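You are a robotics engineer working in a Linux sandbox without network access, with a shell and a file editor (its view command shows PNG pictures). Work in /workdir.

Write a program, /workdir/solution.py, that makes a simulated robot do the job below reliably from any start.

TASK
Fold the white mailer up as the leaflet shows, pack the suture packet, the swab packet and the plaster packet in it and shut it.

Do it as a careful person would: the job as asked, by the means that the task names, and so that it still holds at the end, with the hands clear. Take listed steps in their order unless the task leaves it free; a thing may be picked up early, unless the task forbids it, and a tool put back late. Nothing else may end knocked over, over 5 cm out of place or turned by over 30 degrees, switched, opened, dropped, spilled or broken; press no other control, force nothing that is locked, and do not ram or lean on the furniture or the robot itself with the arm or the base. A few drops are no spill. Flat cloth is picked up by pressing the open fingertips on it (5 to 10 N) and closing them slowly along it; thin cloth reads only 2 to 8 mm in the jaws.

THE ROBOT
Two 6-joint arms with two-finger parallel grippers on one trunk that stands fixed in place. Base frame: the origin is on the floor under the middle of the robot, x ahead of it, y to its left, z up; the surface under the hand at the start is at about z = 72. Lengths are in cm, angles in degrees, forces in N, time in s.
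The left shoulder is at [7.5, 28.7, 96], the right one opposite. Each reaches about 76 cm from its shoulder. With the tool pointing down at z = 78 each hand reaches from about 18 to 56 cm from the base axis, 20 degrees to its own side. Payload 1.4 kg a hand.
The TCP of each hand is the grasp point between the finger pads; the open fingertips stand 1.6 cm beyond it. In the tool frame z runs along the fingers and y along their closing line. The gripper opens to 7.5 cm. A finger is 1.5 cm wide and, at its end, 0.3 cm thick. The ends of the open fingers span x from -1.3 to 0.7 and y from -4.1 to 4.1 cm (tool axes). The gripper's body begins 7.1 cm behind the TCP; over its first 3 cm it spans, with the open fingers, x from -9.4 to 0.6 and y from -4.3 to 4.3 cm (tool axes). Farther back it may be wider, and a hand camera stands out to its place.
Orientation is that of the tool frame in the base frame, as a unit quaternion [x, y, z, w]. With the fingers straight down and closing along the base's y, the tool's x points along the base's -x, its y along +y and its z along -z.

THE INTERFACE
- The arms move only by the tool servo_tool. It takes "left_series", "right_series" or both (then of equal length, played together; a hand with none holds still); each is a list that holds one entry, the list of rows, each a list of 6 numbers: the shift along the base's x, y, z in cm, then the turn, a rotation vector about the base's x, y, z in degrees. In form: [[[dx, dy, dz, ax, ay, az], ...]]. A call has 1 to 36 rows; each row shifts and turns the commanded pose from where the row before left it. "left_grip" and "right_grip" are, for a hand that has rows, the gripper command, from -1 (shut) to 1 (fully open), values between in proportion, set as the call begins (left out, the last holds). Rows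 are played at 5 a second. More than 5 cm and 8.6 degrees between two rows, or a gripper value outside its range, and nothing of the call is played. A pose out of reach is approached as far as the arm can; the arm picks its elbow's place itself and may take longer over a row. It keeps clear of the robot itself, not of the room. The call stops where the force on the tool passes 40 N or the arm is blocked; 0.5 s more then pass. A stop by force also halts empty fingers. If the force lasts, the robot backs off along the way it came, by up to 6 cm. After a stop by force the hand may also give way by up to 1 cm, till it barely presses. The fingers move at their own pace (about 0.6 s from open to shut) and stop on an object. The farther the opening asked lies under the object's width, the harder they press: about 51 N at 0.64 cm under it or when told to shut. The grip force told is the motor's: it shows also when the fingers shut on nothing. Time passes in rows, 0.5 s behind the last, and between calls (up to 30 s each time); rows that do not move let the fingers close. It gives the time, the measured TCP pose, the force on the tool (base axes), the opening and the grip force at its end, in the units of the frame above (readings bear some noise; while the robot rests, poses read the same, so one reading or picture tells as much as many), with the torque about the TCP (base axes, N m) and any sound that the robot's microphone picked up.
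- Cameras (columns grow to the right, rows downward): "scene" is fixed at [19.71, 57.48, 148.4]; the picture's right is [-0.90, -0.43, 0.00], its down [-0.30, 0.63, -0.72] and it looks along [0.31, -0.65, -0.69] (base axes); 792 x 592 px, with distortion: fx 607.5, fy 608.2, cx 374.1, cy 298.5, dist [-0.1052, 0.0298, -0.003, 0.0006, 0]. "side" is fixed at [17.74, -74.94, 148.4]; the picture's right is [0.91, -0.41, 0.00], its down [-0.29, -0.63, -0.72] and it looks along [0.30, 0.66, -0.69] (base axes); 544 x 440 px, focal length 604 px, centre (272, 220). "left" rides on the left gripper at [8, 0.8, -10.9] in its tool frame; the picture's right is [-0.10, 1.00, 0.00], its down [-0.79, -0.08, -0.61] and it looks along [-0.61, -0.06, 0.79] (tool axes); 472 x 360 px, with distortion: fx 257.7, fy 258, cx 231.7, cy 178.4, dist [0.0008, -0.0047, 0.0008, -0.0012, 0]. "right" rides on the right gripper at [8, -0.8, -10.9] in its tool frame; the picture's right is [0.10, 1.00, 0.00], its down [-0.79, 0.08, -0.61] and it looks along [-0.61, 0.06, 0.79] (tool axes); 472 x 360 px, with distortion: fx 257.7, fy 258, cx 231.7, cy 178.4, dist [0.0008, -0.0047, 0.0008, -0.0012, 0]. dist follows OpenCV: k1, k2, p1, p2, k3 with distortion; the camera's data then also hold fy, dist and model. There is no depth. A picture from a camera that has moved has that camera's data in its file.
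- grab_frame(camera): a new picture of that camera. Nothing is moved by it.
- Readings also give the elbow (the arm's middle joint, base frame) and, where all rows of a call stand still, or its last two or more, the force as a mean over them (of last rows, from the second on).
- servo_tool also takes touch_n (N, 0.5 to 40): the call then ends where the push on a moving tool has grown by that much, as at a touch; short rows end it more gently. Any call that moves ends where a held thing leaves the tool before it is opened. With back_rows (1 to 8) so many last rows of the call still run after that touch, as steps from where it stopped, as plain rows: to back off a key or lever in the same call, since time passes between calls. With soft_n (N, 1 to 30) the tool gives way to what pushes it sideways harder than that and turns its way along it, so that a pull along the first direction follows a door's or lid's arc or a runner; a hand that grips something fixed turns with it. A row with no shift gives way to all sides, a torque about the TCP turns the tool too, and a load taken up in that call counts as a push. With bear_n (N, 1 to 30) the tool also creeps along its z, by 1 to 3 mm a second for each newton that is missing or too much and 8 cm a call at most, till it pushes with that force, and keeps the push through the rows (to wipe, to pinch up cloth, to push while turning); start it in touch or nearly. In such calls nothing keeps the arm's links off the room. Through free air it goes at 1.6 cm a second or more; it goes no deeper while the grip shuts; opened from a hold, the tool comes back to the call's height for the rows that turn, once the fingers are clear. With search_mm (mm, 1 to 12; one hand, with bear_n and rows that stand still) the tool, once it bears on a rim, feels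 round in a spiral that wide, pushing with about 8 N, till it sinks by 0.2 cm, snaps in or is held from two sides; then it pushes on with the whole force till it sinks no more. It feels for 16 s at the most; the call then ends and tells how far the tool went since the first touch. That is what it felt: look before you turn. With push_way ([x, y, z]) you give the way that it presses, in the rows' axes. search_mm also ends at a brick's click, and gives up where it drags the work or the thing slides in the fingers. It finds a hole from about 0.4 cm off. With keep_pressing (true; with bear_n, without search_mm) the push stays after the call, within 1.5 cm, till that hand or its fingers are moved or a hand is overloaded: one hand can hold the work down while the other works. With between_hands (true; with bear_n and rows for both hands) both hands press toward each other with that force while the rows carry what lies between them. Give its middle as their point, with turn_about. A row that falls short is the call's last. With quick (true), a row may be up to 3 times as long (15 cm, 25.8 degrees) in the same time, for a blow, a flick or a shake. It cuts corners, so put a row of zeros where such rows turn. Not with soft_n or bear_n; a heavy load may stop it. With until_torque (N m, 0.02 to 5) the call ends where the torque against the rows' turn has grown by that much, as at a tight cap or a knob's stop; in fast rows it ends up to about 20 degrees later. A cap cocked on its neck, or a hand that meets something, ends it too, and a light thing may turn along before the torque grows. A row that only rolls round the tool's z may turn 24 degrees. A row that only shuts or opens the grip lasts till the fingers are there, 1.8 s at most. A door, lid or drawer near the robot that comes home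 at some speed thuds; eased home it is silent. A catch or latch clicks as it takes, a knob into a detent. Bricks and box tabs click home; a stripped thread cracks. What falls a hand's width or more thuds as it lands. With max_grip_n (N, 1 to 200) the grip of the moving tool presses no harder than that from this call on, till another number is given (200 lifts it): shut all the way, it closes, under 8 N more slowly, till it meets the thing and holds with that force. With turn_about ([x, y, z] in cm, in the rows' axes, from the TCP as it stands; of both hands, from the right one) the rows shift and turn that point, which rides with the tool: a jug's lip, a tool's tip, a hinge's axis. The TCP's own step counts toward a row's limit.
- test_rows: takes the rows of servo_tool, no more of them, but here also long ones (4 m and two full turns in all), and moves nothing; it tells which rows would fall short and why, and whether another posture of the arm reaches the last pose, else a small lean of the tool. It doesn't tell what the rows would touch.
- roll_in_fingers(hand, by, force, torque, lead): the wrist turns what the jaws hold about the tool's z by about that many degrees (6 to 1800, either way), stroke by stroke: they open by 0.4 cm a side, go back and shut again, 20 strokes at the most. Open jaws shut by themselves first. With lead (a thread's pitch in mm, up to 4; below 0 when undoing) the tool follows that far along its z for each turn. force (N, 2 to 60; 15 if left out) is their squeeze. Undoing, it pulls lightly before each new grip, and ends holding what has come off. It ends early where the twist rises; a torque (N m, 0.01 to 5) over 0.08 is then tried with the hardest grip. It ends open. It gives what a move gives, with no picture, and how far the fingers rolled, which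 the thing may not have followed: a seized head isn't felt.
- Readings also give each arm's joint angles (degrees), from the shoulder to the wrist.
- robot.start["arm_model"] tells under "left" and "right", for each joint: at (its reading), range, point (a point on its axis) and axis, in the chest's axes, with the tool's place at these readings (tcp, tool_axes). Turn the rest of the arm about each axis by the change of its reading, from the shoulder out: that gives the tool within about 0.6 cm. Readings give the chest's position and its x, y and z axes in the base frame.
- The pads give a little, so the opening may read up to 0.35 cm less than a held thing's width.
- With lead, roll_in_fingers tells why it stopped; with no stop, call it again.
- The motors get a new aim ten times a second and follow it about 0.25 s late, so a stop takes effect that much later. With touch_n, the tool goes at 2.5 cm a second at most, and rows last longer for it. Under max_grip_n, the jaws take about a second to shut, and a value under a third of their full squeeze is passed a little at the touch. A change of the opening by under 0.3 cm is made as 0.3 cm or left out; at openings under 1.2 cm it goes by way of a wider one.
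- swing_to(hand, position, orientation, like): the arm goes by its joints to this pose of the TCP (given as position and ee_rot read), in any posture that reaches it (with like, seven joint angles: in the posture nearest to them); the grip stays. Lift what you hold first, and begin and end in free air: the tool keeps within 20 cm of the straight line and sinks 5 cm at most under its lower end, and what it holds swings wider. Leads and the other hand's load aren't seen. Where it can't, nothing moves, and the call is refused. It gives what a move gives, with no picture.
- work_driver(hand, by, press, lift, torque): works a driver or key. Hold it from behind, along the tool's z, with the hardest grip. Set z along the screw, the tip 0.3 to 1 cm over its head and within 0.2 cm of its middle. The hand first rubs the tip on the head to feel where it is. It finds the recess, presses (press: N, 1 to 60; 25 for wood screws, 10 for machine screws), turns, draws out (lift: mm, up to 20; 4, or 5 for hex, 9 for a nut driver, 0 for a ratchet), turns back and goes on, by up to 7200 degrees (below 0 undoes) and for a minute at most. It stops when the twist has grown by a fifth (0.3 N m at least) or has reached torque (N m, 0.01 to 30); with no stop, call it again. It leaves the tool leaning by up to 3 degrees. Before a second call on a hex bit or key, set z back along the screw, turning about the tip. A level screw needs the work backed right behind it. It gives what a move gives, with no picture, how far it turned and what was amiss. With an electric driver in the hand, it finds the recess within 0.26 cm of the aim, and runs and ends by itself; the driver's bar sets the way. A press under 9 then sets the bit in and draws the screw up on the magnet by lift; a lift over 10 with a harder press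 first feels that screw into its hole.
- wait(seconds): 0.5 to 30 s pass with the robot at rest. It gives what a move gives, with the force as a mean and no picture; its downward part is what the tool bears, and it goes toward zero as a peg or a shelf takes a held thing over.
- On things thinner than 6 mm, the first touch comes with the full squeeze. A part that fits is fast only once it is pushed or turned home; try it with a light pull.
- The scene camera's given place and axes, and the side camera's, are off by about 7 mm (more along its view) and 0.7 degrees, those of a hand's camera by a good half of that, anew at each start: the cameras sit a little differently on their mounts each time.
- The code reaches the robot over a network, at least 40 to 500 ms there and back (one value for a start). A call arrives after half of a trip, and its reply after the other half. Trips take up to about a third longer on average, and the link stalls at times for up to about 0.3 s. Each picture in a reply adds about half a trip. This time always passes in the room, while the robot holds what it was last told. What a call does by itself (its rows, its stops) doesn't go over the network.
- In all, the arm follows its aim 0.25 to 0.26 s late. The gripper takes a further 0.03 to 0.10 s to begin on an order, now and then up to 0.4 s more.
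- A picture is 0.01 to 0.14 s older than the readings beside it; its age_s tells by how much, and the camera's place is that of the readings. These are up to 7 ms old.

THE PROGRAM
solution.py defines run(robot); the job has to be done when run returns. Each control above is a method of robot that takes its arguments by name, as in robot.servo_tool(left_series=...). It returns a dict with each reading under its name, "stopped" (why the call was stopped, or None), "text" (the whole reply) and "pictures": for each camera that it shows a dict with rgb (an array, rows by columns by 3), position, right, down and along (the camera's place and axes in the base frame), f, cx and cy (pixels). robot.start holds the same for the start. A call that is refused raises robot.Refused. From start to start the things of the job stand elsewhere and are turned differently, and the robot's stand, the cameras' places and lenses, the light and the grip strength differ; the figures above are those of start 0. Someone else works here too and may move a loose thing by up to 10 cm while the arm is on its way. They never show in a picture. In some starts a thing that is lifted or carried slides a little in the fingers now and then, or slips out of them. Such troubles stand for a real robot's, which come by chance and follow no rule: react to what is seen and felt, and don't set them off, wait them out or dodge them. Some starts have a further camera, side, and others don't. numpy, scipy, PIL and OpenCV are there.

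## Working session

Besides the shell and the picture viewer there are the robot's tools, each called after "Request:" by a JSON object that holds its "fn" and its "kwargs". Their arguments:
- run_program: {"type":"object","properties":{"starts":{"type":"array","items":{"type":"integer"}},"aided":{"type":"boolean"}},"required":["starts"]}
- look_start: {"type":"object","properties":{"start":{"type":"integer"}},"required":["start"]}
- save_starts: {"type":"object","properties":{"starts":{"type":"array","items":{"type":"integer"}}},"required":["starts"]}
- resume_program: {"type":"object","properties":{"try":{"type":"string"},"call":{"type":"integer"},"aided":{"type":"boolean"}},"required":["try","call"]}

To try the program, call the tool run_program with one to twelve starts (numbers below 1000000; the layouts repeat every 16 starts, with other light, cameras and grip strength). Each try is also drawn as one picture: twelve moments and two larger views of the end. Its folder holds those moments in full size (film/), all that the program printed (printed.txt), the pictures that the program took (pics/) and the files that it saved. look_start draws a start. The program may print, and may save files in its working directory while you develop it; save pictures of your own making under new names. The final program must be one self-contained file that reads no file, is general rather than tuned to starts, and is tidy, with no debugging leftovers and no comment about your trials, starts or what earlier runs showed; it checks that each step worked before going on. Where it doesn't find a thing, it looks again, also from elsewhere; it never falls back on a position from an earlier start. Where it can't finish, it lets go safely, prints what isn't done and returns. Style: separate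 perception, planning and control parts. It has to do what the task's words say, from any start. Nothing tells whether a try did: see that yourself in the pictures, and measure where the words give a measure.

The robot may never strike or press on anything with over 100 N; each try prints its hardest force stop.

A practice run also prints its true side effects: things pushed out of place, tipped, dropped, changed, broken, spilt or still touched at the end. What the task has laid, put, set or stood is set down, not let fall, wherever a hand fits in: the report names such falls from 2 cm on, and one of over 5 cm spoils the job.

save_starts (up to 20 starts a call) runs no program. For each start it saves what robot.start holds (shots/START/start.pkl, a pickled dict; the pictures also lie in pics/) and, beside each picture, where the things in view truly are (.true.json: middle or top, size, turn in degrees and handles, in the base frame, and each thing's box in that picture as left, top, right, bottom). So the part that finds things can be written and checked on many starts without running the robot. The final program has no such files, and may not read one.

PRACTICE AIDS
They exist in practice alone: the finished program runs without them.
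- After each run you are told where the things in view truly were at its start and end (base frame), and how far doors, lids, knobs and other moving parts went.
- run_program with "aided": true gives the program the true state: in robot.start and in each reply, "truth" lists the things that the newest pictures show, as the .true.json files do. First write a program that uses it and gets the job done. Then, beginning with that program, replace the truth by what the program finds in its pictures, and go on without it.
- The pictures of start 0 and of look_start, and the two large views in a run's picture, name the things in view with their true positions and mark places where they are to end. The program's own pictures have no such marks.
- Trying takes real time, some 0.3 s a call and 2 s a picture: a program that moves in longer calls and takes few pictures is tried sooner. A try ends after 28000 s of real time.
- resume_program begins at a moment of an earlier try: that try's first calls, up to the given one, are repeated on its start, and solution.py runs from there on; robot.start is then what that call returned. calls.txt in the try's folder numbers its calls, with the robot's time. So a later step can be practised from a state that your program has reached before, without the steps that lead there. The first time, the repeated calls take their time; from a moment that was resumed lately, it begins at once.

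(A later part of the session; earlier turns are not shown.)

```bash
cd /workdir && cat src/60_moves.py
```

```text
# ======================================================================================
# Control: the moves of the hands on the mailer and the packets
# ======================================================================================

SIDE_WALL_U = -1.5      # where the fingers work on a side wall, clear of the standing lid
LID_V = -1.5            # ... and on the lid


class Moves:
    def __init__(self, robot):
        self.crew = Crew(robot)
        self.mailer, self.pins = None, {}

    def place(self, side):
        return Place(self.mailer, side)

    def pinch_fold(self, pinch, now):
        """Rolls up a flap that is folded by `now`, without pulling on the rest of the blank."""
        crew, side, root = self.crew, pinch.side, pinch.root(now)
        hand, dip = crew.hands[side], 4 if now < 5 else -1

        def pressing(share, opening, force=24, pace=STEADY, dip=0):
            return pinch.waypoint(self.mailer, root, share, opening, force, pace, dip)

        first = pressing(0, OPEN, 0, SLOW, dip)
        crew.swing(raised(first, 8), openings={side: OPEN})
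        crew.approach(raised(first, 1.5))
        crew.follow(first, replace(first, push=24 * DOWN))
        root[:2] = self.place(side).local(hand.point(first.at))[:2]
        crew.follow(pressing(0, OPEN - 0.6, pace=0.1, dip=dip), openings={side: 0},
                    max_grip_n=pinch.bite if now < 5 else 9, rest=3)
        if now < 20:
            crew.follow(pressing(0.5, hand.opening - 0.3), pressing(1, hand.opening - 0.8, 16))
        else:
            for share in (0.17, 0.33, 0.5, 0.67, 0.83, 1, 1, 1, 1, 1):
                narrower = max(hand.opening - 0.9, 0)
                crew.follow(pressing(share, max(hand.opening - 0.5, 0), 24 - 8 * share), openings={side: narrower}, max_grip_n=12)
        for share, force in ((0.9, 5), (0.7, 2), (0.4, 0)):
            wider = min(hand.opening + 2, OPEN)
            crew.follow(pressing(share, wider, force, 2), openings={side: wider}, max_grip_n=200)
            root += 0.3 * pinch.inward
        crew.follow(raised(pressing(0.2, OPEN, 0), 1.5), raised(pressing(0.1, OPEN, 0, 2), 9), openings={side: OPEN})
        self.stand_by(side)

    def stand_by(self, *sides):
        mailer = facing_robot(self.mailer, 8)
        self.crew.swing(*(standby(Place(mailer, side)) for side in sides), openings=dict.fromkeys(sides, OPEN))

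    def pin(self, side, point, turn, force=20, opening=0):
        """Holds the mailer down with the fingertips."""
        crew, at = self.crew, self.place(side)
        goal = at(point, turn, SLOW, at=lowest(turn))
        crew.swing(raised(goal, 12), openings={side: opening})
        crew.approach(replace(raised(goal, 1.5), pace=STEADY))
        crew.follow(goal, replace(goal, push=force * DOWN))
        self.pins[side] = point, turn, goal.at, force

    def unpin(self, side):
        _, turn, corner, _ = self.pins.pop(side)
        at = self.place(side)
        goal = at(at.local(self.crew.hands[side].point(corner)), turn, SLOW, at=corner)
        self.crew.follow(goal, raised(goal, 1.5), replace(raised(goal, 12), pace=FAST))
        self.stand_by(side)

    @contextmanager
    def holding(self, side, let_go):
        """While one hand holds, the other works. After trouble, that one backs off before the first lets go."""
        try:
            yield
        except Trouble:
            self.back_off(-side)
            raise
        finally:
            let_go(side)

    def pinned(self, side, *how):
        self.pin(side, *how)
        return self.holding(side, self.unpin)

    def push_along(self, there, back):
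        side = there[0].side
        self.crew.swing(there[0], openings={side: 0})
        self.crew.follow(*there, rest=4)
        self.crew.follow(*back)
        self.stand_by(side)

    def drag(self, side, shift):
        """Presses the fingertips on the middle of the flat blank and draws it along the table."""
        turn = posture(145)
        self.pin(side, MIDDLE, rotation([0, 0, -side * self.mailer.yaw]) @ turn, 10, OPEN)
        first = Waypoint(side, self.crew.hands[side].point(lowest(turn)), self.crew.hands[side].pose()[1],
                         9 * DOWN + 3 * unit(shift), lowest(turn), 0.8)
        last = replace(first, point=first.point + shift)
        self.mailer = self.mailer.moved_to(*self.mailer.pose + 0.8 * shift)
        self.crew.follow(first, last, replace(last, push=3 * DOWN))
        self.unpin(side)

    def look_from(self, *poses):
        """The views of the hands' cameras from these poses."""
        views = []
        for goal in poses:
            self.crew.swing(goal, openings={goal.side: OPEN})
            views.append(self.crew.look(goal.side))
        return views

    def hold_ears(self, side, force=10):
        """Presses the edges of the open fingers on both ears. Gives a move that draws the walls to some folds by them."""
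        crew, at, hand = self.crew, self.place(side), self.crew.hands[side]
        first, opening = on_ears(at, (90, 90), 0)
        crew.swing(at((-4, 19, 16), posture(180, 10, -30)), at((-2, 14, 11), EDGES_DOWN), openings={side: opening})
        crew.approach(replace(raised(first, 1.2), pace=STEADY))
        crew.follow(first, replace(first, push=0.7 * force * DOWN))
        higher = np.clip(hand.point(EDGE)[2] - first.point[2], -0.5, 0.5)

        def draw(walls, share=1.0):
            goal, width = on_ears(at, walls, share)
            crew.follow(replace(raised(goal, higher), push=force * DOWN), openings={side: width}, max_grip_n=15)

        return draw

    def let_go_of_ears(self, side):
        at, hand = self.place(side), self.crew.hands[side]
        goal = at(at.local(hand.point(EDGE)), EDGES_DOWN, SLOW, at=EDGE)
        self.crew.follow(goal, replace(raised(goal, 3), pace=STEADY), at((-2, 14, 11), EDGES_DOWN, 2))
        self.crew.swing(at((-4, 19, 16), posture(180, 10, -30)))
        self.stand_by(side)

    def lift_side_wall(self, side):
        """Takes the inner wall by its faces and lifts it, which raises the outer wall."""
        crew, at = self.crew, self.place(side)
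        outer, top, inner = (part(side, name) for name in ("outer wall", "wall top", "inner wall"))
        now, bent = self.mailer.folds[outer], self.mailer.bend(side)

        def at_wall(rise, bend, lever, gap=0.0, opening=0.0, pace=STEADY):
            turn = posture(180, 28, max(rise + bend, 35) - 90)
            point = at.behind(inner, (SIDE_WALL_U, 16.3 + lever), gap, {outer: rise, top: 0, inner: bend})
            return at(np.maximum(point, [-np.inf, -np.inf, 0.7]), turn, pace, at=fingertip(turn, -1, opening))

        bend = max(bent, 35 - now)
        first = at_wall(now, bent, 8.5, 1.5, 3.2)
        crew.swing(raised(first, 6), openings={side: 3.2})
        crew.approach(raised(first, 1.5))
        crew.follow(first, at_wall(now, bent, 5.2, 1.2, 3.2), at_wall(now, bend, 4.5, 0, 3.2), at_wall(now, bend, 2.5, 0, 3.2))
        crew.follow(at_wall(now + 12, bend, 2.5, opening=0.3), openings={side: 0}, max_grip_n=12, rest=3)
        if crew.hands[side].opening < 0.1:
            raise Trouble("the inner wall is not between the fingers")
        most = np.clip(105 - bent, 50, 72)
        crew.follow(*(at_wall(rise, min(np.interp(rise, (15, most), (bend, max(bent, 20))), 112 - rise), 2.5, opening=0.3)
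                      for rise in steps(min(now + 20, most), most, 10)))
        crew.follow(at_wall(40, max(bent, 15), 3.5, 0.5, 4), openings={side: 4}, max_grip_n=200)
        crew.follow(at_wall(40, max(bent, 15), 9, 1.5, 4, 2))
        self.stand_by(side)

    def astride(self, side, v, z, force=0):
        """Waypoint of fingers on both sides of a side wall."""
        return self.place(side)((SIDE_WALL_U, v, z), posture(180, 28), 0.7, force * DOWN)

    def roll_side_wall(self, side):
        """Pushes the outer wall upright, rolls the inner wall over the ears and presses the narrow top flat.

        The upper finger works close to the top, so that the top's own crease gives and not only the inner wall's.
        """
        crew, at, outer = self.crew, self.place(side), part(side, "outer wall")
        now, leaning, opening = self.mailer.folds[outer], posture(180, 28, -58), 3.2

        def on_outer_wall(v, z, lean, inward=0, down=0, pace=0.5):
            turn = posture(180, 28, -lean)
            return at((SIDE_WALL_U, v, z), turn, pace, (0, -inward, -down), fingertip(turn, -1, opening))

        name, v, finger = (outer, 14.5, -1) if self.mailer.bend(side) > 80 else (part(side, "inner wall"), 18.5, 1)
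        up = [at(at.behind(name, (SIDE_WALL_U, v), 0.1, {outer: rise}), leaning, at=fingertip(leaning, finger, opening))
              for rise in steps(now, max(now, 80), 15)]
        outside = replace(up[0], point=up[0].point + at.axes @ [0, 2.5, 0.5], pace=2)
        crew.swing(backed(outside, 5), openings={side: opening})
        crew.approach(outside)
        on_ridge = on_outer_wall(9.6, 3.6, 58, 0, 12)
        crew.follow(*up, on_outer_wall(9.4, 5.2, 58, 2), rest=2, max_grip_n=200)
        crew.follow(on_outer_wall(9.6, 4.5, 58, 0, 6), on_ridge)
        _, v, z = at.local(crew.hands[side].point(on_ridge.at))
        crew.follow(on_outer_wall(v, z - 0.4, 58, 1, 30), rest=2)
        crew.follow(on_outer_wall(9.5, 3.4, 55, 0, 6, 2), on_outer_wall(9.6, 3, 25, 0, 2, STEADY))

    def seat_side_wall(self, side):
        """Squeezes the two layers of a side wall together and presses them down, so that the tabs click home."""
        crew, hand, clicks = self.crew, self.crew.hands[side], self.crew.clicks
        crew.follow(self.astride(side, 8.2, 1.3))
        crew.follow(self.astride(side, 8.7, 1.3), openings={side: 2}, max_grip_n=30)
        for _ in range(4):
            crew.follow(self.astride(side, 9, 1.4), openings={side: 0}, max_grip_n=45, rest=4)
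            if hand.opening < 1.15:
                break
            crew.follow(self.astride(side, 9, 1.4, 10), self.astride(side, 9, 1.7))
        for squeeze, force in ((10, 24), (12, 26)):
            if crew.clicks < clicks + 2:
                crew.grip(side, 0, squeeze, rest=2)
                crew.follow(self.astride(side, 9, 1.2, force), rest=2)
                crew.follow(self.astride(side, 9, 1.4))
        for opening, v in ((3.5, 8.7), (5.5, 8.5), (OPEN, 8.5)):
            crew.follow(self.astride(side, v, 2.8), openings={side: opening}, max_grip_n=200)
        crew.follow(self.astride(side, 8.5, 7), self.astride(side, 9, 11), replace(self.astride(side, 14, 14), pace=FAST))

    def slide(self, way, arrived):
        """Takes the standing front wall between the fingers and slides the mailer along by it."""
        crew, first, last = self.crew, way[0], way[-1]
        crew.swing(raised(first, 8), openings={first.side: 5})
        crew.approach(replace(backed(first, 4), pace=2), first)
        if not 0.1 < crew.grip(first.side, 0, 25) < 1:
            raise Trouble("the front wall is not between the fingers")
        self.mailer = arrived
        crew.follow(*(raised(goal, 0.2) for goal in way), last)
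        crew.grip(first.side, 5, rest=2)
        crew.follow(backed(last, 4), replace(raised(last, 8), pace=FAST))

    def check_hold(self, side, packet):
        if abs(self.crew.hands[side].opening - packet.width) > 0.8:
            raise Trouble(f"the {packet.name} is not in the fingers")

    def take_packet(self, packet, grasp):
        crew = self.crew
        crew.approach(replace(backed(grasp, 3), pace=2))
        crew.follow(grasp)
        crew.grip(grasp.side, 0, 10)
        self.check_hold(grasp.side, packet)
        crew.follow(raised(grasp, 4))
        self.check_hold(grasp.side, packet)

    def set_down(self, packet, goal):
        crew = self.crew
        crew.approach(replace(raised(goal, 4), pace=2))
        self.check_hold(goal.side, packet)
        crew.follow(goal)
        crew.grip(goal.side, OPEN, 10, rest=2)
        crew.follow(raised(goal, 3), replace(backed(goal, 9), pace=2))

    def rake(self, side, packet):
        """Draws a packet that is too far off toward the hand's shoulder."""
        x, y, _ = [packet.x, packet.y, 0] - self.crew.hands[side].arm.points[0]
        at, turn = Place(Mailer(packet.x, packet.y, np.degrees(np.arctan2(y, x))), side), posture(180, 44)
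        far = max(at.local(corner)[0] for corner in packet.corners())
        behind, near = at((far + 2, 0, 0.8), turn), at((far - 9, 0, 0.8), turn)
        self.crew.swing(backed(raised(behind, 4), 8), raised(behind, 4), openings={side: 3})
        self.crew.follow(behind, near, raised(near, 8))
        x, y, _ = at((-9, 0, 0), turn).point
        return replace(packet, x=x, y=y)

    def put_in(self, side, packet, pitch):
        """Lays the packet that a hand holds into the box, at its level."""
        crew, at, turn = self.crew, self.place(side), posture(90, max(pitch, -5), 17)
        above = at((-1, 0.5, 11), turn, 2, at=PADS)
        crew.swing(at((-3, 27, 11), turn, at=PADS))
        self.check_hold(side, packet)
        crew.approach(above)
        self.check_hold(side, packet)
        crew.follow(at((1.2, 0.5, 1.9 + packet.level), turn, at=PADS))
        crew.grip(side, packet.width + 0.8, 10, rest=2)
        crew.follow(replace(above, pace=STEADY))

    def look_inside(self, side):
        crew, at, turn = self.crew, self.place(side), posture(90, 13, 15)
        crew.follow(at((-1.5, 0.5, 12), turn, 2, at=PADS), openings={side: 5.5}, max_grip_n=200)
        view = crew.look(side)
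        crew.follow(at((-3, 16, 14), turn, FAST, at=PADS))
        return view

    def on_tuck_flap(self, side, fold, lid=None, gap=0.0, push=(0, 0, 0), pace=STEADY):
        """Waypoint of fingers that hold the tuck flap from above, if it and the lid were folded so."""
        at, folds = self.place(side), self.mailer.folds
        lid = folds["lid"] if lid is None else lid
        point = at.behind("tuck flap", (23.3 + gap, 2), -CARD / 2, {"tuck flap": fold, "lid": lid})
        return at(point, posture(90, 15, folds["back wall"] + lid + fold - 90), pace, push)

    def hold_lid(self, side):
        crew, now = self.crew, self.mailer.folds["tuck flap"]
        above = self.on_tuck_flap(side, now, gap=6.5)
        crew.swing(self.place(side)((0, 16, 26), posture(90, 15)), above, openings={side: 5})
        crew.approach(above)
        crew.follow(self.on_tuck_flap(side, now))
        crew.grip(side, 0, 40)
        if crew.hands[side].opening < 0.1:
            raise Trouble("the tuck flap is not between the fingers")
        crew.follow(self.on_tuck_flap(side, now, push=8 * DOWN))

    def let_go_of_lid(self, side, fold, lid=None):
        crew = self.crew
        crew.follow(self.on_tuck_flap(side, fold, lid))
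        crew.grip(side, 4, rest=2)
        crew.follow(self.on_tuck_flap(side, fold, lid, 8.5, pace=2))
        crew.swing(self.place(side)((-3, 16, 24), posture(90, 15)))
        self.stand_by(side)

    def bend_tuck_flap(self, side):
        """With the tuck flap in the fingers: folds it, then eases the lid's stiff crease by leaning the lid forward."""
        now, lid = self.mailer.folds["tuck flap"], self.mailer.folds["lid"]
        self.crew.follow(*(self.on_tuck_flap(side, fold, np.interp(fold, (40, 120), (lid, -28)), push=np.interp(fold, (30, 60), (8, 2)) * DOWN)
                           for fold in [*steps(now, 120, 10), 90, 65]))
        self.crew.follow(*(self.on_tuck_flap(side, 58 - 0.6 * fold, max(fold, lid), push=(-onward, 0, -4))
                           for fold, onward in ((0, 0), (10, 3), (20, 3), (30, 2), (38, 1))))
        self.let_go_of_lid(side, 56, max(16, lid))

    def pin_side_wall(self, side, force=16):
        """Holds the box down with one fingertip on top of a side wall; the other one finds the wall's outer face."""
        crew, at, turn = self.crew, self.place(side), posture(180, 28, -50)
        goal = at((1, 8.85, HEIGHT + CARD), turn, SLOW, at=fingertip(turn, 1, 1.2))
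        crew.swing(replace(goal, point=goal.point + at.axes @ [0, 6, 5]), openings={side: 1.2})
        crew.approach(replace(goal, point=goal.point + at.axes @ [0, 1.2, 0.5], pace=STEADY))
        crew.follow(goal, replace(goal, push=(at.axes @ [0, -1, -force])))

    def let_go_of_side_wall(self, side):
        at, hand = self.place(side), self.crew.hands[side]
        goal = Waypoint(side, hand.point(), hand.pose()[1], np.zeros(3), TIP, SLOW)
        self.crew.follow(goal, *(replace(goal, point=goal.point + at.axes @ shift, pace=pace)
                                 for shift, pace in (([0, 0.8, 0.1], SLOW), ([0, 2.5, 0.6], STEADY), ([0, 7, 5], FAST))),
                         openings={side: 2})
        self.stand_by(side)

    def on_lid(self, side, lid, lean, opening, gap=0.0, force=3):
        """Waypoint of the rear finger on the lid, if that leant by `lid` from the upright."""
        at, turn = self.place(side), posture(90, 15, lean)
        point = at.behind("lid", (17.5, LID_V), gap, {"lid": lid + 90 - self.mailer.folds["back wall"]})
        return at(point, turn, 0.6, force * DOWN, fingertip(turn, -1, opening))

    def lower_lid(self, side, radius=9.55):
        """One finger keeps the tuck flap bent just enough to pass the front wall while the other brings the lid down."""
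        crew, at, hand = self.crew, self.place(side), self.crew.hands[side]
        back = self.mailer.folds["back wall"] - 90
        now, bent = back + self.mailer.folds["lid"], self.mailer.folds["tuck flap"]
        hinge = at.behind("lid", (11.72, LID_V), -CARD / 2, {})

        def polar(which):
            u, _, z = at.local(hand.point(fingertip(hand.pose()[1], which, hand.opening) * [1, side, 1])) - hinge
            return np.hypot(u, z), np.degrees(np.arctan2(-u, z))

        turn, widest = posture(90, 15), 5.8
        over = [at(at.behind("tuck flap", (26.4, LID_V), 0, {"tuck flap": fold, "lid": now - back + 0.15 * (fold - bent)}),
                   turn, 0.6, rotation([0, -30, 0]) @ [0, 0, -2], fingertip(turn, 1, widest)) for fold in steps(bent, 108, 12)]
        first = replace(over[0], push=np.zeros(3))
        crew.swing(replace(first, point=first.point + at.axes @ [0, 12, 2.5]), openings={side: widest})
        crew.approach(replace(raised(first, 2), pace=2))
        crew.follow(first, *over[1:])
        inward, onward = 2.3, 1.5
        for angles in ((52, 60, 68, 75, 81, 85, 85), (75, 70, 70, 81, 85, 85)):
            for angle in angles:
                turn, about_hinge = posture(90, 15, np.clip(angle - 66, 0, 14)), rotation([0, -angle, 0])
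                opening = max(hand.opening - 0.4, 4.4)
                crew.follow(at(hinge + about_hinge @ [0, 0, radius], turn, 0.7, about_hinge @ [-onward, 0, -inward],
                               fingertip(turn, 1, opening)), openings={side: opening})
                distance, reached = polar(1)
                inward = np.clip(inward + 1.2 * (distance - radius) - 0.15, -1, 4.5)
                onward = np.clip(onward + 0.3 * (angle - reached), 0, 7)
            if polar(-1)[1] > 61:
                break
            radius, inward, onward = radius - 0.5, inward + 0.5, 1.5
        else:
            raise Trouble("the lid does not come down")
        crew.follow(self.on_lid(side, 71, 14, 5.4, force=6), openings={side: 5.4})
        crew.follow(self.on_lid(side, 74, 3, 6, force=6), self.on_lid(side, 78, 0, 7, force=6), openings={side: 7})

    def press_lid_home(self, side):
        shut = self.on_lid(side, 90, 0, 7)
        self.crew.follow(shut, replace(shut, push=12 * DOWN), rest=3)
        self.crew.follow(shut, self.on_lid(side, 90, 0, 7, 2, 0), replace(self.on_lid(side, 90, 0, 7, 10, 0), pace=2))
        self.stand_by(side)

    def back_off(self, *sides):
        """Lets go of whatever these hands hold or press, and takes them up and out of the way."""
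        for side in sides:
            hand = self.crew.hands[side]
            hand.forget_plan()
            here = Waypoint(side, hand.point(), hand.pose()[1], np.zeros(3), TIP, STEADY)
            clear = backed(here, 4)
            clear = replace(raised(clear, max(TABLE_Z + 14 - clear.point[2], 0)), pace=2)
            opening = min(hand.opening + 2.5, OPEN)
            for goal in (here, backed(here, 4), clear) if here.point[2] < TABLE_Z + 16 else ():
                with suppress(Trouble):
                    self.crew.follow(goal, openings={side: opening}, max_grip_n=200)
        for side in sorted(sides, key=lambda side: -side * self.crew.hands[side].point()[1]):
            with suppress(Trouble):
                self.stand_by(side)
```

```bash
cd /workdir && cat src/70_job.py; cat dev/e8.py; cat dev/st.sh dev/lg.sh
```

```text
# ======================================================================================
# The job
# ======================================================================================

FRONT, BACK, LID, TUCK = "front wall", "back wall", "lid", "tuck flap"
SIDE_PIN = (0, 18, CARD), posture(90, 38), 22, OPEN     # on a side wall that still lies flat
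FLOOR_PIN = (-1, 3.6, CARD), posture(90, 30, 8), 15


class Job(Moves):
    def __init__(self, robot):
        super().__init__(robot)
        self.station = None     # the pose (x, y, yaw) in which the mailer is worked on
        self.bare = None        # the cells of the table's map on which a packet may be put
        self.packets = {packet.name: packet for packet in PACKETS}      # those outside the box
        self.stirred = {}       # creases that were worked on since the last survey, and their likely folds

    def fold(self, name):
        return self.mailer.folds[name]

    def do(self):
        self.achieve("finding the blank", lambda: self.station is not None, self.get_bearings)
        for side in SIDES:
            self.work("creasing an inner wall", lambda: self.mailer.bend(side) > 15, self.crease_inner_wall, side, tries=5)
        self.work("raising the front wall", lambda: self.fold(FRONT) > 72, self.raise_front_wall)
        self.work("raising the back wall", lambda: self.fold(BACK) > 70, self.raise_back_wall, tries=5)
        self.station[0] = max(self.station[0], 41)      # leaves the wrists room in front of the trunk
        for side in SIDES:
            self.work("folding the ears in", lambda: not self.open_ears(side), self.fold_ears, side)
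        for side in (RIGHT, LEFT):
            self.work("locking a side wall", lambda: self.mailer.is_locked(side), self.lock_side_wall, side, tries=5)
        for name in ("plaster packet", "suture packet", "swab packet"):
            self.work(f"packing the {name}", lambda: name not in self.packets, self.pack, name, tries=6)
        self.work("shutting the lid", self.is_shut, self.shut)

    def achieve(self, what, done, step, *arguments, tries=4):
        """Repeats a step till its result is seen."""
        for _ in range(tries):
            if done():
                return
            try:
                step(*arguments)
            except Trouble as trouble:
                print(f"{what}: {trouble}")
                self.recover()
        if not done():
            raise GiveUp(what)

    def work(self, what, done, step, *arguments, tries=4):
        """The same for a step that needs the mailer at the work place."""
        def in_place():
            self.achieve("laying the mailer straight", self.is_in_place, self.put_in_place, tries=12)
            step(*arguments)

        self.achieve(what, done, in_place, tries=tries)

    def recover(self):
        if self.station is not None:
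            self.back_off(*SIDES)
            try:
                self.survey(*SIDES)
            except Trouble as trouble:
                raise GiveUp("finding the mailer again") from trouble

    # ---- Looking

    def get_bearings(self):
        """Finds the blank, calibrates the arms and cameras on it, and chooses the work place."""
        crew = self.crew
        crew.swing(*map(parked, SIDES), openings=dict.fromkeys(SIDES, OPEN))
        blank = self.search_blank()
        views = [self.look_from(*calibration_looks(blank, side), parked(side)) for side in SIDES]
        self.mailer = calibrate_arms([crew.hands[side].arm for side in SIDES], views, blank)
        if self.mailer is None:
            raise Trouble("the hands' cameras disagree about the blank")
        for name in crew.fixed_cameras:
            view = crew.look(name)
            aim_roughly(view, self.mailer, 3.2)
            if fit_edges([view], self.mailer, (8, 5, 3, 3), camera=(1, 1)).support.sum() > 100:
                crew.fixed_poses[name] = view.position, view.axes
        views = self.look_over_table()
        self.bare = bare_table(views, self.mailer)
        edge = max(table_edge(view, self.mailer) for view in views if view.joints is not None)
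        self.bare &= MAP_X > edge + 1
        self.station = np.array([np.clip(edge + HALF_DEPTH + 1, 36, 43), 0, 0])
        self.stand_by(*SIDES)
        self.survey(*SIDES)

    def search_blank(self):
        fits = [find_blank(self.crew.look(name)) for name in self.crew.fixed_cameras]
        if max(fit.support.sum() for fit in fits) < 120:
            fits += [find_blank(view) for side in SIDES for view in self.look_from(*table_looks(side))]
        best = max(fits, key=lambda fit: fit.support.sum())
        if best.support.sum() < 60:
            raise Trouble("the blank is not in sight")
        return best.mailer

    def look_over_table(self):
        """Notes where the packets are that can be seen from afar; gives the views."""
        views = [view for side in SIDES for view in self.look_from(*table_looks(side))]
        views += [self.crew.look(name) for name in self.crew.fixed_poses]
        for name, packet in self.packets.items():
            found, _ = min((find_packet(view, packet) for view in views), key=lambda sighting: sighting[1])
            self.packets[name] = found or replace(packet, x=np.nan)
        return views

    def survey(self, *sides):
        """Measures the mailer's place and folds with the cameras of these hands, which stand by."""
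        views = [self.crew.look(side) for side in sides]
        fit = track_mailer(views, self.mailer, self.stirred)
        if fit.share < 0.62 and len(sides) > 1:
            views += self.look_from(*(second_look(facing_robot(self.mailer), side) for side in sides))
            self.stand_by(*sides)
            fit = track_mailer(views, self.mailer, self.stirred)
        if fit.share < 0.5:
            raise Trouble("the mailer is not seen clearly")
        self.mailer, self.stirred = fit.mailer, {}

    # ---- The packets

    def reach_for(self, name):
        """Brings a hand over a packet, till its camera shows the packet where it was expected. Gives the grasp."""
        for _ in range(6):
            if np.isnan(self.packets[name].x):
                self.look_over_table()
            packet = self.packets[name]
            if np.isnan(packet.x):
                raise Trouble(f"the {name} is not in sight")
            side = LEFT if packet.y > 0 else RIGHT
            arm = self.crew.hands[side].arm
            grasp = packet_grasp(arm, side, packet)
            if grasp is None:
                self.packets[name] = self.rake(side, packet)
                continue
            found, misfit = find_packet(*self.look_from(backed(grasp[0], 9)), packet)
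            self.packets[name] = found or replace(packet, x=np.nan)
            if found and np.hypot(found.x - packet.x, found.y - packet.y) < (1.5 if misfit < 0.3 else 0.7):
                if abs(wrapped(found.yaw - packet.yaw, 180)) < 12:
                    return moved_along(grasp[0], packet, found), grasp[1]
        raise Trouble(f"the {name} can't be reached")

    @contextmanager
    def carrying(self, name):
        """Holds a packet; if the way fails with the packet still in the fingers, it is put back."""
        grasp, pitch = self.reach_for(name)
        packet = self.packets[name]
        try:
            self.take_packet(packet, grasp)
            yield grasp, pitch
        except Trouble:
            if abs(self.crew.hands[grasp.side].opening - packet.width) < 0.8:
                self.crew.swing(raised(grasp, 9))
                self.set_down(packet, grasp)
            raise

    def move_aside(self, name, needed):
        with self.carrying(name) as (grasp, pitch):
            side, packet = grasp.side, self.packets[name]
            others = [other.corners() for other in self.packets.values() if other.name != name and not np.isnan(other.x)]
            bare = self.bare | cells_under([packet.corners()], 3)
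            spot = packet_spot(self.crew.hands[side].arm, side, packet, needed | cells_under(others, 3), bare)
            self.set_down(packet, Place(Mailer(spot.x, spot.y, 90 * side), side)((0, 0.5, 1.3), posture(90, pitch), at=PADS))
            self.packets[name] = spot
        self.crew.swing(parked(side))

    def pack(self, name):
        side, level = LEFT, CARD + PACKET_HEIGHT * (len(PACKETS) - len(self.packets))
        try:
            with self.carrying(name) as (grasp, pitch):
                side = grasp.side
                self.crew.follow(replace(raised(grasp, 9), pace=2))
                self.put_in(side, replace(self.packets[name], level=level), pitch)
        except Trouble as trouble:
            print(f"packing the {name}: {trouble}")
            self.recover()
        if shows_inside(self.look_inside(side), self.mailer, replace(self.packets[name], level=level)):
            del self.packets[name]
        self.stand_by(*SIDES)
        self.survey(*SIDES)

    # ---- The work place

    def is_in_place(self):
        off = self.mailer.pose - self.station
        return self.fold(FRONT) > 55 and -1 < off[0] < 1.6 and abs(off[1]) < 2.5 and abs(wrapped(off[2])) < 5

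    def put_in_place(self):
        """One step toward the work place: the way is cleared, the front wall raised, and the mailer slid by that."""
        needed = needed_room(self.mailer, self.station)
        in_the_way = [name for name in self.packets if self.is_in_the_way(name, needed)]
        for name in in_the_way:
            self.achieve(f"moving the {name} aside", lambda: not self.is_in_the_way(name, needed), self.move_aside, name, needed)
        if not in_the_way:
            arms = {side: hand.arm for side, hand in self.crew.hands.items()}
            if self.fold(FRONT) > 55:
                way, arrived = slide_by_front_wall(arms, self.mailer, self.station)
                self.make_room_for(way[0].side)
                self.slide(way, arrived)
            elif pinch := front_wall_pinch(arms, self.mailer):
                self.make_room_for(pinch.side)
                self.stirred[FRONT] = 23 if self.fold(FRONT) < 15 else 80
                self.pinch_fold(pinch, self.fold(FRONT))
            else:
                side = LEFT if self.mailer.y > 0 else RIGHT
                self.make_room_for(side)
                self.drag(side, np.r_[[self.station[0] - 4, 8 * side] - facing_robot(self.mailer).pose[:2], 0])
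        self.stand_by(*SIDES)
        self.survey(*SIDES)

    def make_room_for(self, side):
        self.crew.swing(parked(-side))

    def is_in_the_way(self, name, needed):
        packet = self.packets[name]
        return np.isnan(packet.x) or (cells_under([packet.corners()]) & needed).any()

    # ---- Folding

    def crease_inner_wall(self, side):
        """While the wall lies flat: bends it up a little, so that a finger gets under it later."""
        self.stirred[part(side, "inner wall")] = 22
        self.pinch_fold(Pinch(side, (0, 16.3), 180, 1, 6.2, pitch=(5, 10), most_inset=0.6, bite=12), self.mailer.bend(side))
        self.survey(side)

    def push(self, side, way, name, likely):
        self.stirred[name] = likely
        self.push_along(*way(self.place(side)))
        self.survey(side)

    def raise_front_wall(self):
        with self.pinned(RIGHT, *SIDE_PIN):
            self.push(LEFT, front_wall_way, FRONT, 80)

    def raise_back_wall(self):
        with self.pinned(RIGHT, *SIDE_PIN):
            if self.fold(BACK) < 8:
                self.stirred[BACK] = 15
                self.pinch_fold(Pinch(LEFT, (HALF_DEPTH, 10.8), 90, 1, 6.0, tilt=42), self.fold(BACK))
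                self.survey(LEFT)
            if self.fold(BACK) >= 8:
                self.push(LEFT, back_wall_way, BACK, 78)
        self.survey(*SIDES)

    def open_ears(self, side):
        return [name for name in ("front ear", "back ear") if self.fold(part(side, name)) < 66]

    def fold_ears(self, side):
        with self.pinned(-side, *(FLOOR_PIN if self.mailer.is_locked(-side) else SIDE_PIN)):
            for name in self.open_ears(side):
                self.push(side, front_ear_way if name == "front ear" else back_ear_way, part(side, name), 78)
        self.survey(*SIDES)

    @contextmanager
    def walls_square(self, side):
        """A hand holds the front and back walls square by its side's ears."""
        draw, aims = self.hold_ears(side), np.full(2, 90.0)
        with self.holding(side, self.let_go_of_ears):
            for share in (0.33, 0.67):
                draw(aims, share)
            for _ in range(4):
                draw(aims)
                self.stirred.update(dict.fromkeys([FRONT, BACK, part(side, "front ear"), part(side, "back ear")], 88))
                self.survey(-side)
                short = 88 - np.array([self.fold(FRONT), self.fold(BACK)])
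                if np.abs(short).max() < 2.5:
                    break
                aims += np.clip(short, -6, 6)
            else:
                raise Trouble("the walls don't come square")
            yield

    def lock_side_wall(self, side):
        outer, top, inner = (part(side, name) for name in ("outer wall", "wall top", "inner wall"))
        for other in SIDES:
            if self.fold(part(other, "outer wall")) < 20:
                self.work("folding the ears in", lambda: not self.open_ears(other), self.fold_ears, other)
        with self.pinned(-side, *FLOOR_PIN) if self.mailer.is_locked(-side) else self.walls_square(-side):
            if self.fold(outer) < 20:
                self.stirred.update({outer: 32, inner: self.fold(inner)})
                self.lift_side_wall(side)
                self.survey(side)
            if self.fold(outer) >= 15:
                self.stirred.update({outer: 90, top: 90, inner: 90})
                self.roll_side_wall(side)
                self.seat_side_wall(side)
                self.stand_by(side)
        self.stirred.update({FRONT: 78, BACK: 78})
        self.survey(*SIDES)

    # ---- Shutting

    def is_shut(self):
        return self.fold(BACK) + self.fold(LID) > 174 and self.fold(TUCK) > 75

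    def fold_wing(self, side):
        self.hold_lid(-side)
        self.stirred.update({LID: self.fold(LID), part(side, "lid wing"): 94})
        with self.holding(-side, lambda holder: self.let_go_of_lid(holder, self.fold(TUCK))):
            self.push_along(*wing_way(self.place(side)))
        self.survey(*SIDES)

    def fold_tuck_flap(self):
        self.hold_lid(LEFT)
        self.pin_side_wall(RIGHT)
        self.stirred.update({LID: 15, TUCK: 54})
        with self.holding(RIGHT, self.let_go_of_side_wall):
            self.bend_tuck_flap(LEFT)
        self.survey(*SIDES)

    def shut(self):
        for side in SIDES:
            self.work("folding a wing in", lambda: self.fold(part(side, "lid wing")) > 86, self.fold_wing, side)
        self.work("folding the tuck flap", lambda: self.fold(TUCK) > 40, self.fold_tuck_flap)
        self.pin_side_wall(RIGHT)
        self.stirred.update({LID: 91, TUCK: 90})
        with self.holding(RIGHT, self.let_go_of_side_wall):
            self.lower_lid(LEFT)
        self.press_lid_home(LEFT)
        self.survey(*SIDES)


def run(robot):
    job = Job(robot)
    try:
        job.do()
        print("The mailer is folded, packed and shut.")
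    except GiveUp as step:
        print(f"Not done: {step}, and what comes after it.")
    with suppress(Trouble):
        job.crew.swing(*map(parked, SIDES), openings=dict.fromkeys(SIDES, OPEN))
import time
_track=track_mailer
def track_mailer(views,before,stirred):
    t=time.process_time(); fit=_track(views,before,stirred); track_mailer.last=f'{len(views)}v {time.process_time()-t:.1f}s {fit.share:.2f}/{fit.expected.sum():.0f}'; return fit
_survey=Job.survey
OVERRIDE=True
def _checked_survey(self,*sides):
    spy=self.crew.robot; lost=None
    try: _survey(self,*sides)
    except Trouble as e: lost=e
    if not spy.truth:
        spy.say(spy.n,'SEEN',track_mailer.last,self.mailer.pose,*[f'{short(n)}={v:.0f}' for n,v in self.mailer.folds.items() if abs(v)>3],'LOST' if lost else '')
        if lost: raise lost
        return
    T,M,ages=spy.true_mailer(),self.mailer,spy.ages(); d=(M.origin-T.origin)@about_z(T.yaw); dy=wrapped(M.yaw-T.yaw)
    far=SIDE_NAME[-sides[0]] if len(sides)==1 else '#'
    err={n:whole_fold(M,n)-whole_fold(T,n) for n in FLAPS if ages[n]<len(sides) and not n.startswith(far)}
    wrong=[n for n,e in err.items() if abs(e)>15]; off=np.linalg.norm(d)>.9 or abs(dy)>3.5
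    spy.say(spy.n,'SEEN',track_mailer.last,f'd {d[0]:.2f} {d[1]:.2f} {dy:.1f}',*[f'{short(n)}{whole_fold(T,n):.0f}{e:+.0f}' for n,e in err.items() if abs(e)>3.5],'WRONG' if wrong or off else '','LOST' if lost else '')
    if OVERRIDE and (wrong or off or lost):
        self.mailer=replace(T,folds={n:T.folds[n] if ages[n]<len(sides) else M.folds[n] for n in CREASES}); self.stirred={}
    elif lost: raise lost
Job.survey=_checked_survey
_take=Crew.take
def _timed_take(self,reply):
    if reply.get('t',0)>1750 and not getattr(self,'late',0): self.late=1; raise GiveUp('dev time limit')
    return _take(self,reply)
Crew.take=_timed_take
#!/bin/bash
# st.sh first [last]: only the calls in which the mailer changed, without hand details
/workdir/dev/lg.sh $1 $2 | awk -F'|' '{split($1,a," "); b=a[5]" "a[6]" "a[7]; d=(a[5]-x)^2+(a[6]-y)^2+(a[7]-w)^2/9; f=($2 ~ /=/)?$2:""; s=""; if(match($0,/(heard|stopped|TROUBLE).*/)) s=substr($0,RSTART,90); if(f!=""||d>.8||s!=""){ sub(/<.*/,"",a[3]); printf "%s %s%s%s%s; ",a[1],(a[3]!=p?a[3]" ":""),(d>.8?"["b"]":""),f,s; p=a[3]; if(d>.8){x=a[5];y=a[6];w=a[7]}}} END{print ""}' | sed 's/ \+/ /g; s/ ;/;/g'
#!/bin/bash
# lg.sh first [last] : log of the newest run
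d=${RUN:-$(ls -td /workdir/runs/*/ | head -1)}
awk -v a=${1:-0} -v b=${2:-9999} '($1>=a && $1<=b) || $1 !~ /^[0-9]/' $d/log.txt | grep -v "look<\|swing<locate\|swing<calib\|^cal " | sed 's/follow<//; s/ \+/ /g; s/\[ /[/g; s/ \]/]/g; s/| |/|/' | cut -c1-260
```

```bash
cd /workdir && for s in 16 17 18 20 21 22 24 25 27 28 29 30; do echo "== $s: $(grep -c SEEN runs/050_start$s/log.txt) seen, $(grep -c 'WRONG\|LOST' runs/050_start$s/log.txt) bad"; grep 'WRONG\|LOST' runs/050_start$s/log.txt | cut -c1-150; done
```

```text
== 16: 36 seen, 1 bad
302 SEEN 2v 7.6s 0.88/573 d -0.19 0.03 0.6 Lfe79-4 Rfe90-9 Rbe90-9 Rin179-42 WRONG 
== 17: 48 seen, 2 bad
374 SEEN 2v 10.7s 0.83/678 d -0.12 -0.07 -0.0 Rbe90+4 Rin179-80 WRONG 
410 SEEN 2v 25.0s 0.71/541 d 0.14 0.16 0.4 Lbe80-5 Lin108-66 WRONG 
== 18: 42 seen, 2 bad
286 SEEN 2v 12.9s 0.83/715 d 0.06 0.05 -0.6 Rin110-71 WRONG 
294 SEEN 1v 2.0s 0.73/282 d 0.09 -0.02 0.0 back89+15 WRONG 
== 20: 13 seen, 13 bad
54 SEEN 2v 1.5s 0.99/553 d 1.22 0.33 -0.4 WRONG 
81 SEEN 2v 1.2s 0.99/555 d 1.27 0.34 -0.4 WRONG 
91 SEEN 2v 1.5s 0.90/549 d 1.25 0.31 -0.5 WRONG 
104 SEEN 2v 2.4s 0.88/543 d 1.23 0.35 -0.2 WRONG 
117 SEEN 2v 2.0s 0.89/544 d 1.26 0.27 -0.4 WRONG 
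130 SEEN 2v 1.9s 0.90/528 d 1.27 0.38 -0.3 WRONG 
143 SEEN 2v 1.6s 0.92/515 d 1.24 0.33 -0.1 WRONG 
156 SEEN 2v 2.2s 0.90/509 d 1.25 0.44 0.4 WRONG 
170 SEEN 2v 2.1s 0.93/513 d 1.17 0.33 0.0 WRONG 
184 SEEN 2v 2.9s 0.86/636 d 1.21 0.25 -0.2 WRONG 
200 SEEN 2v 44.6s 0.85/600 d 1.12 0.45 -0.4 WRONG 
223 SEEN 2v 2.2s 0.87/494 d 1.22 0.43 0.1 WRONG 
235 SEEN 2v 1.8s 0.98/610 d -1.01 -0.69 -0.2 WRONG 
== 21: 21 seen, 21 bad
54 SEEN 2v 1.4s 0.99/560 d 0.96 -0.29 0.4 WRONG 
68 SEEN 2v 1.3s 0.99/568 d 0.99 -0.27 0.5 WRONG 
82 SEEN 2v 1.9s 0.99/531 d 1.00 -0.24 -0.2 WRONG 
105 SEEN 2v 2.0s 0.97/796 d 1.04 -0.25 0.2 WRONG 
128 SEEN 2v 2.7s 0.98/611 d 1.13 -0.34 -0.1 WRONG 
138 SEEN 2v 1.6s 0.97/618 d 1.14 0.11 0.8 WRONG 
149 SEEN 1v 1.0s 0.95/320 d 0.99 -0.04 -0.1 WRONG 
160 SEEN 1v 0.7s 0.96/314 d 1.16 0.14 0.3 WRONG 
174 SEEN 1v 0.8s 0.87/310 d 1.04 -0.03 -0.0 WRONG 
178 SEEN 2v 1.1s 0.95/626 d 1.12 0.11 0.4 WRONG 
192 SEEN 1v 1.1s 0.90/312 d 1.03 -0.14 0.2 WRONG 
196 SEEN 2v 1.6s 0.96/638 d 1.11 -0.06 0.5 WRONG 
206 SEEN 2v 1.8s 0.97/631 d 1.16 0.13 0.6 WRONG 
220 SEEN 1v 1.3s 0.88/310 d 1.09 0.01 -0.1 WRONG 
224 SEEN 2v 1.7s 0.96/638 d 1.09 -0.00 0.3 WRONG 
234 SEEN 2v 1.7s 0.97/643 d 1.10 0.04 0.5 WRONG 
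248 SEEN 1v 1.0s 0.88/337 d 1.09 -0.11 -0.1 WRONG 
252 SEEN 2v 1.5s 0.95/646 d 1.11 -0.07 0.1 WRONG 
262 SEEN 2v 1.6s 0.97/631 d 1.15 -0.01 0.4 WRONG 
276 SEEN 1v 1.4s 0.86/321 d 1.08 -0.07 0.4 WRONG 
280 SEEN 2v 1.6s 0.97/628 d 1.12 0.00 0.6 WRONG 
== 22: 19 seen, 19 bad
54 SEEN 2v 1.5s 0.99/557 d 0.57 0.92 0.2 WRONG 
79 SEEN 2v 1.4s 1.00/551 d 0.51 0.90 0.2 WRONG 
93 SEEN 2v 1.9s 0.99/516 d 0.53 0.91 -0.3 WRONG 
116 SEEN 2v 1.9s 0.96/648 d 0.57 0.83 0.2 WRONG 
139 SEEN 2v 1.4s 0.97/597 d 0.65 0.90 -0.1 WRONG 
150 SEEN 2v 1.0s 0.98/624 d 1.07 0.04 -0.7 WRONG 
160 SEEN 2v 1.3s 0.98/626 d 1.09 -0.03 -0.3 WRONG 
171 SEEN 1v 1.2s 0.98/322 d 1.12 -0.14 -0.3 WRONG 
182 SEEN 1v 0.9s 0.92/327 d 1.12 0.07 -0.0 Rin23+28 WRONG 
196 SEEN 1v 1.2s 0.91/322 d 1.23 -0.01 -0.2 WRONG 
200 SEEN 2v 1.7s 0.98/636 d 1.08 -0.10 -0.1 WRONG 
214 SEEN 1v 1.4s 0.92/304 d 1.18 -0.10 0.1 WRONG 
218 SEEN 2v 1.6s 0.99/610 d 1.04 -0.01 -0.5 WRONG 
232 SEEN 1v 1.4s 0.93/307 d 1.23 -0.11 -0.1 WRONG 
236 SEEN 2v 1.7s 0.98/613 d 1.07 -0.03 -0.6 WRONG 
250 SEEN 1v 1.3s 0.93/299 d 1.25 -0.06 -0.4 WRONG 
254 SEEN 2v 1.6s 0.98/615 d 0.99 -0.00 0.1 WRONG 
268 SEEN 1v 1.5s 0.93/322 d 1.24 -0.09 0.1 WRONG 
272 SEEN 2v 1.5s 0.96/623 d 1.05 0.00 -0.7 WRONG 
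== 24: 41 seen, 2 bad
341 SEEN 2v 9.3s 0.87/598 d -0.14 0.00 -0.4 Rfe90-7 Rbe90-9 Rin179-51 WRONG 
595 SEEN 2v 26.5s 0.72/651 d 0.00 0.28 -0.5 Lin179-44 WRONG 
== 25: 38 seen, 1 bad
171 SEEN 1v 0.7s 0.96/330 d 0.09 0.16 -0.3 Rin22+30 WRONG 
== 27: 34 seen, 4 bad
204 SEEN 1v 1.1s 0.76/427 d 0.00 -0.08 0.2 back62+18 WRONG 
320 SEEN 1v 5.9s 0.63/238 d -0.03 0.41 -0.2 front82+8 back82+8 lid-0+15 WRONG 
373 SEEN 2v 63.8s 0.70/625 d 0.03 -0.17 0.1 Lfe80+28 Lbe80-16 Lwing0+4 WRONG 
429 SEEN 2v 62.9s 0.68/680 d 0.02 -0.18 0.6 tuck0+9 Lfe80+26 Lbe80+15 Lout51-4 Rwing0-4 WRONG 
== 28: 40 seen, 2 bad
93 SEEN 2v 2.1s 0.80/748 d -0.04 0.05 0.4 front21+30 WRONG 
359 SEEN 2v 8.6s 0.87/616 d -0.11 -0.06 0.8 Lfe90-8 Lbe90-9 Lin179-46 WRONG 
== 29: 34 seen, 3 bad
150 SEEN 1v 0.8s 0.88/358 d 0.09 0.14 -0.7 Rin22+38 WRONG 
329 SEEN 1v 6.1s 0.68/242 d 0.10 -0.28 -0.3 front85+5 back82+8 lid-1+24 Lfe79-5 Lin21+5 WRONG 
445 SEEN 2v 19.1s 0.72/527 d 0.03 -0.83 -0.7 lid-1+16 Lfe80+12 Lbe80-10 Lout51-6 Lin113+5 WRONG 
== 30: 35 seen, 4 bad
374 SEEN 2v 9.9s 0.85/567 d -0.14 0.06 -0.0 Rfe90-6 Rbe90-10 Rin179-51 WRONG 
439 SEEN 2v 55.7s 0.66/629 d -0.00 -0.85 0.0 Lfe80+21 Lout51-6 Rwing0+5 WRONG 
570 SEEN 2v 26.5s 0.74/579 d 0.06 -0.20 0.9 Lfe89-4 Lbe89-11 Lout90-4 Lin179-46 Rfe90+11 Rout90+5 Rin179-58 WRONG 
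612 SEEN 2v 43.5s 0.67/685 d -0.03 0.18 0.2 Lfe89-4 Lbe89-6 Lin179-44 Lwing0-4 WRONG 
```

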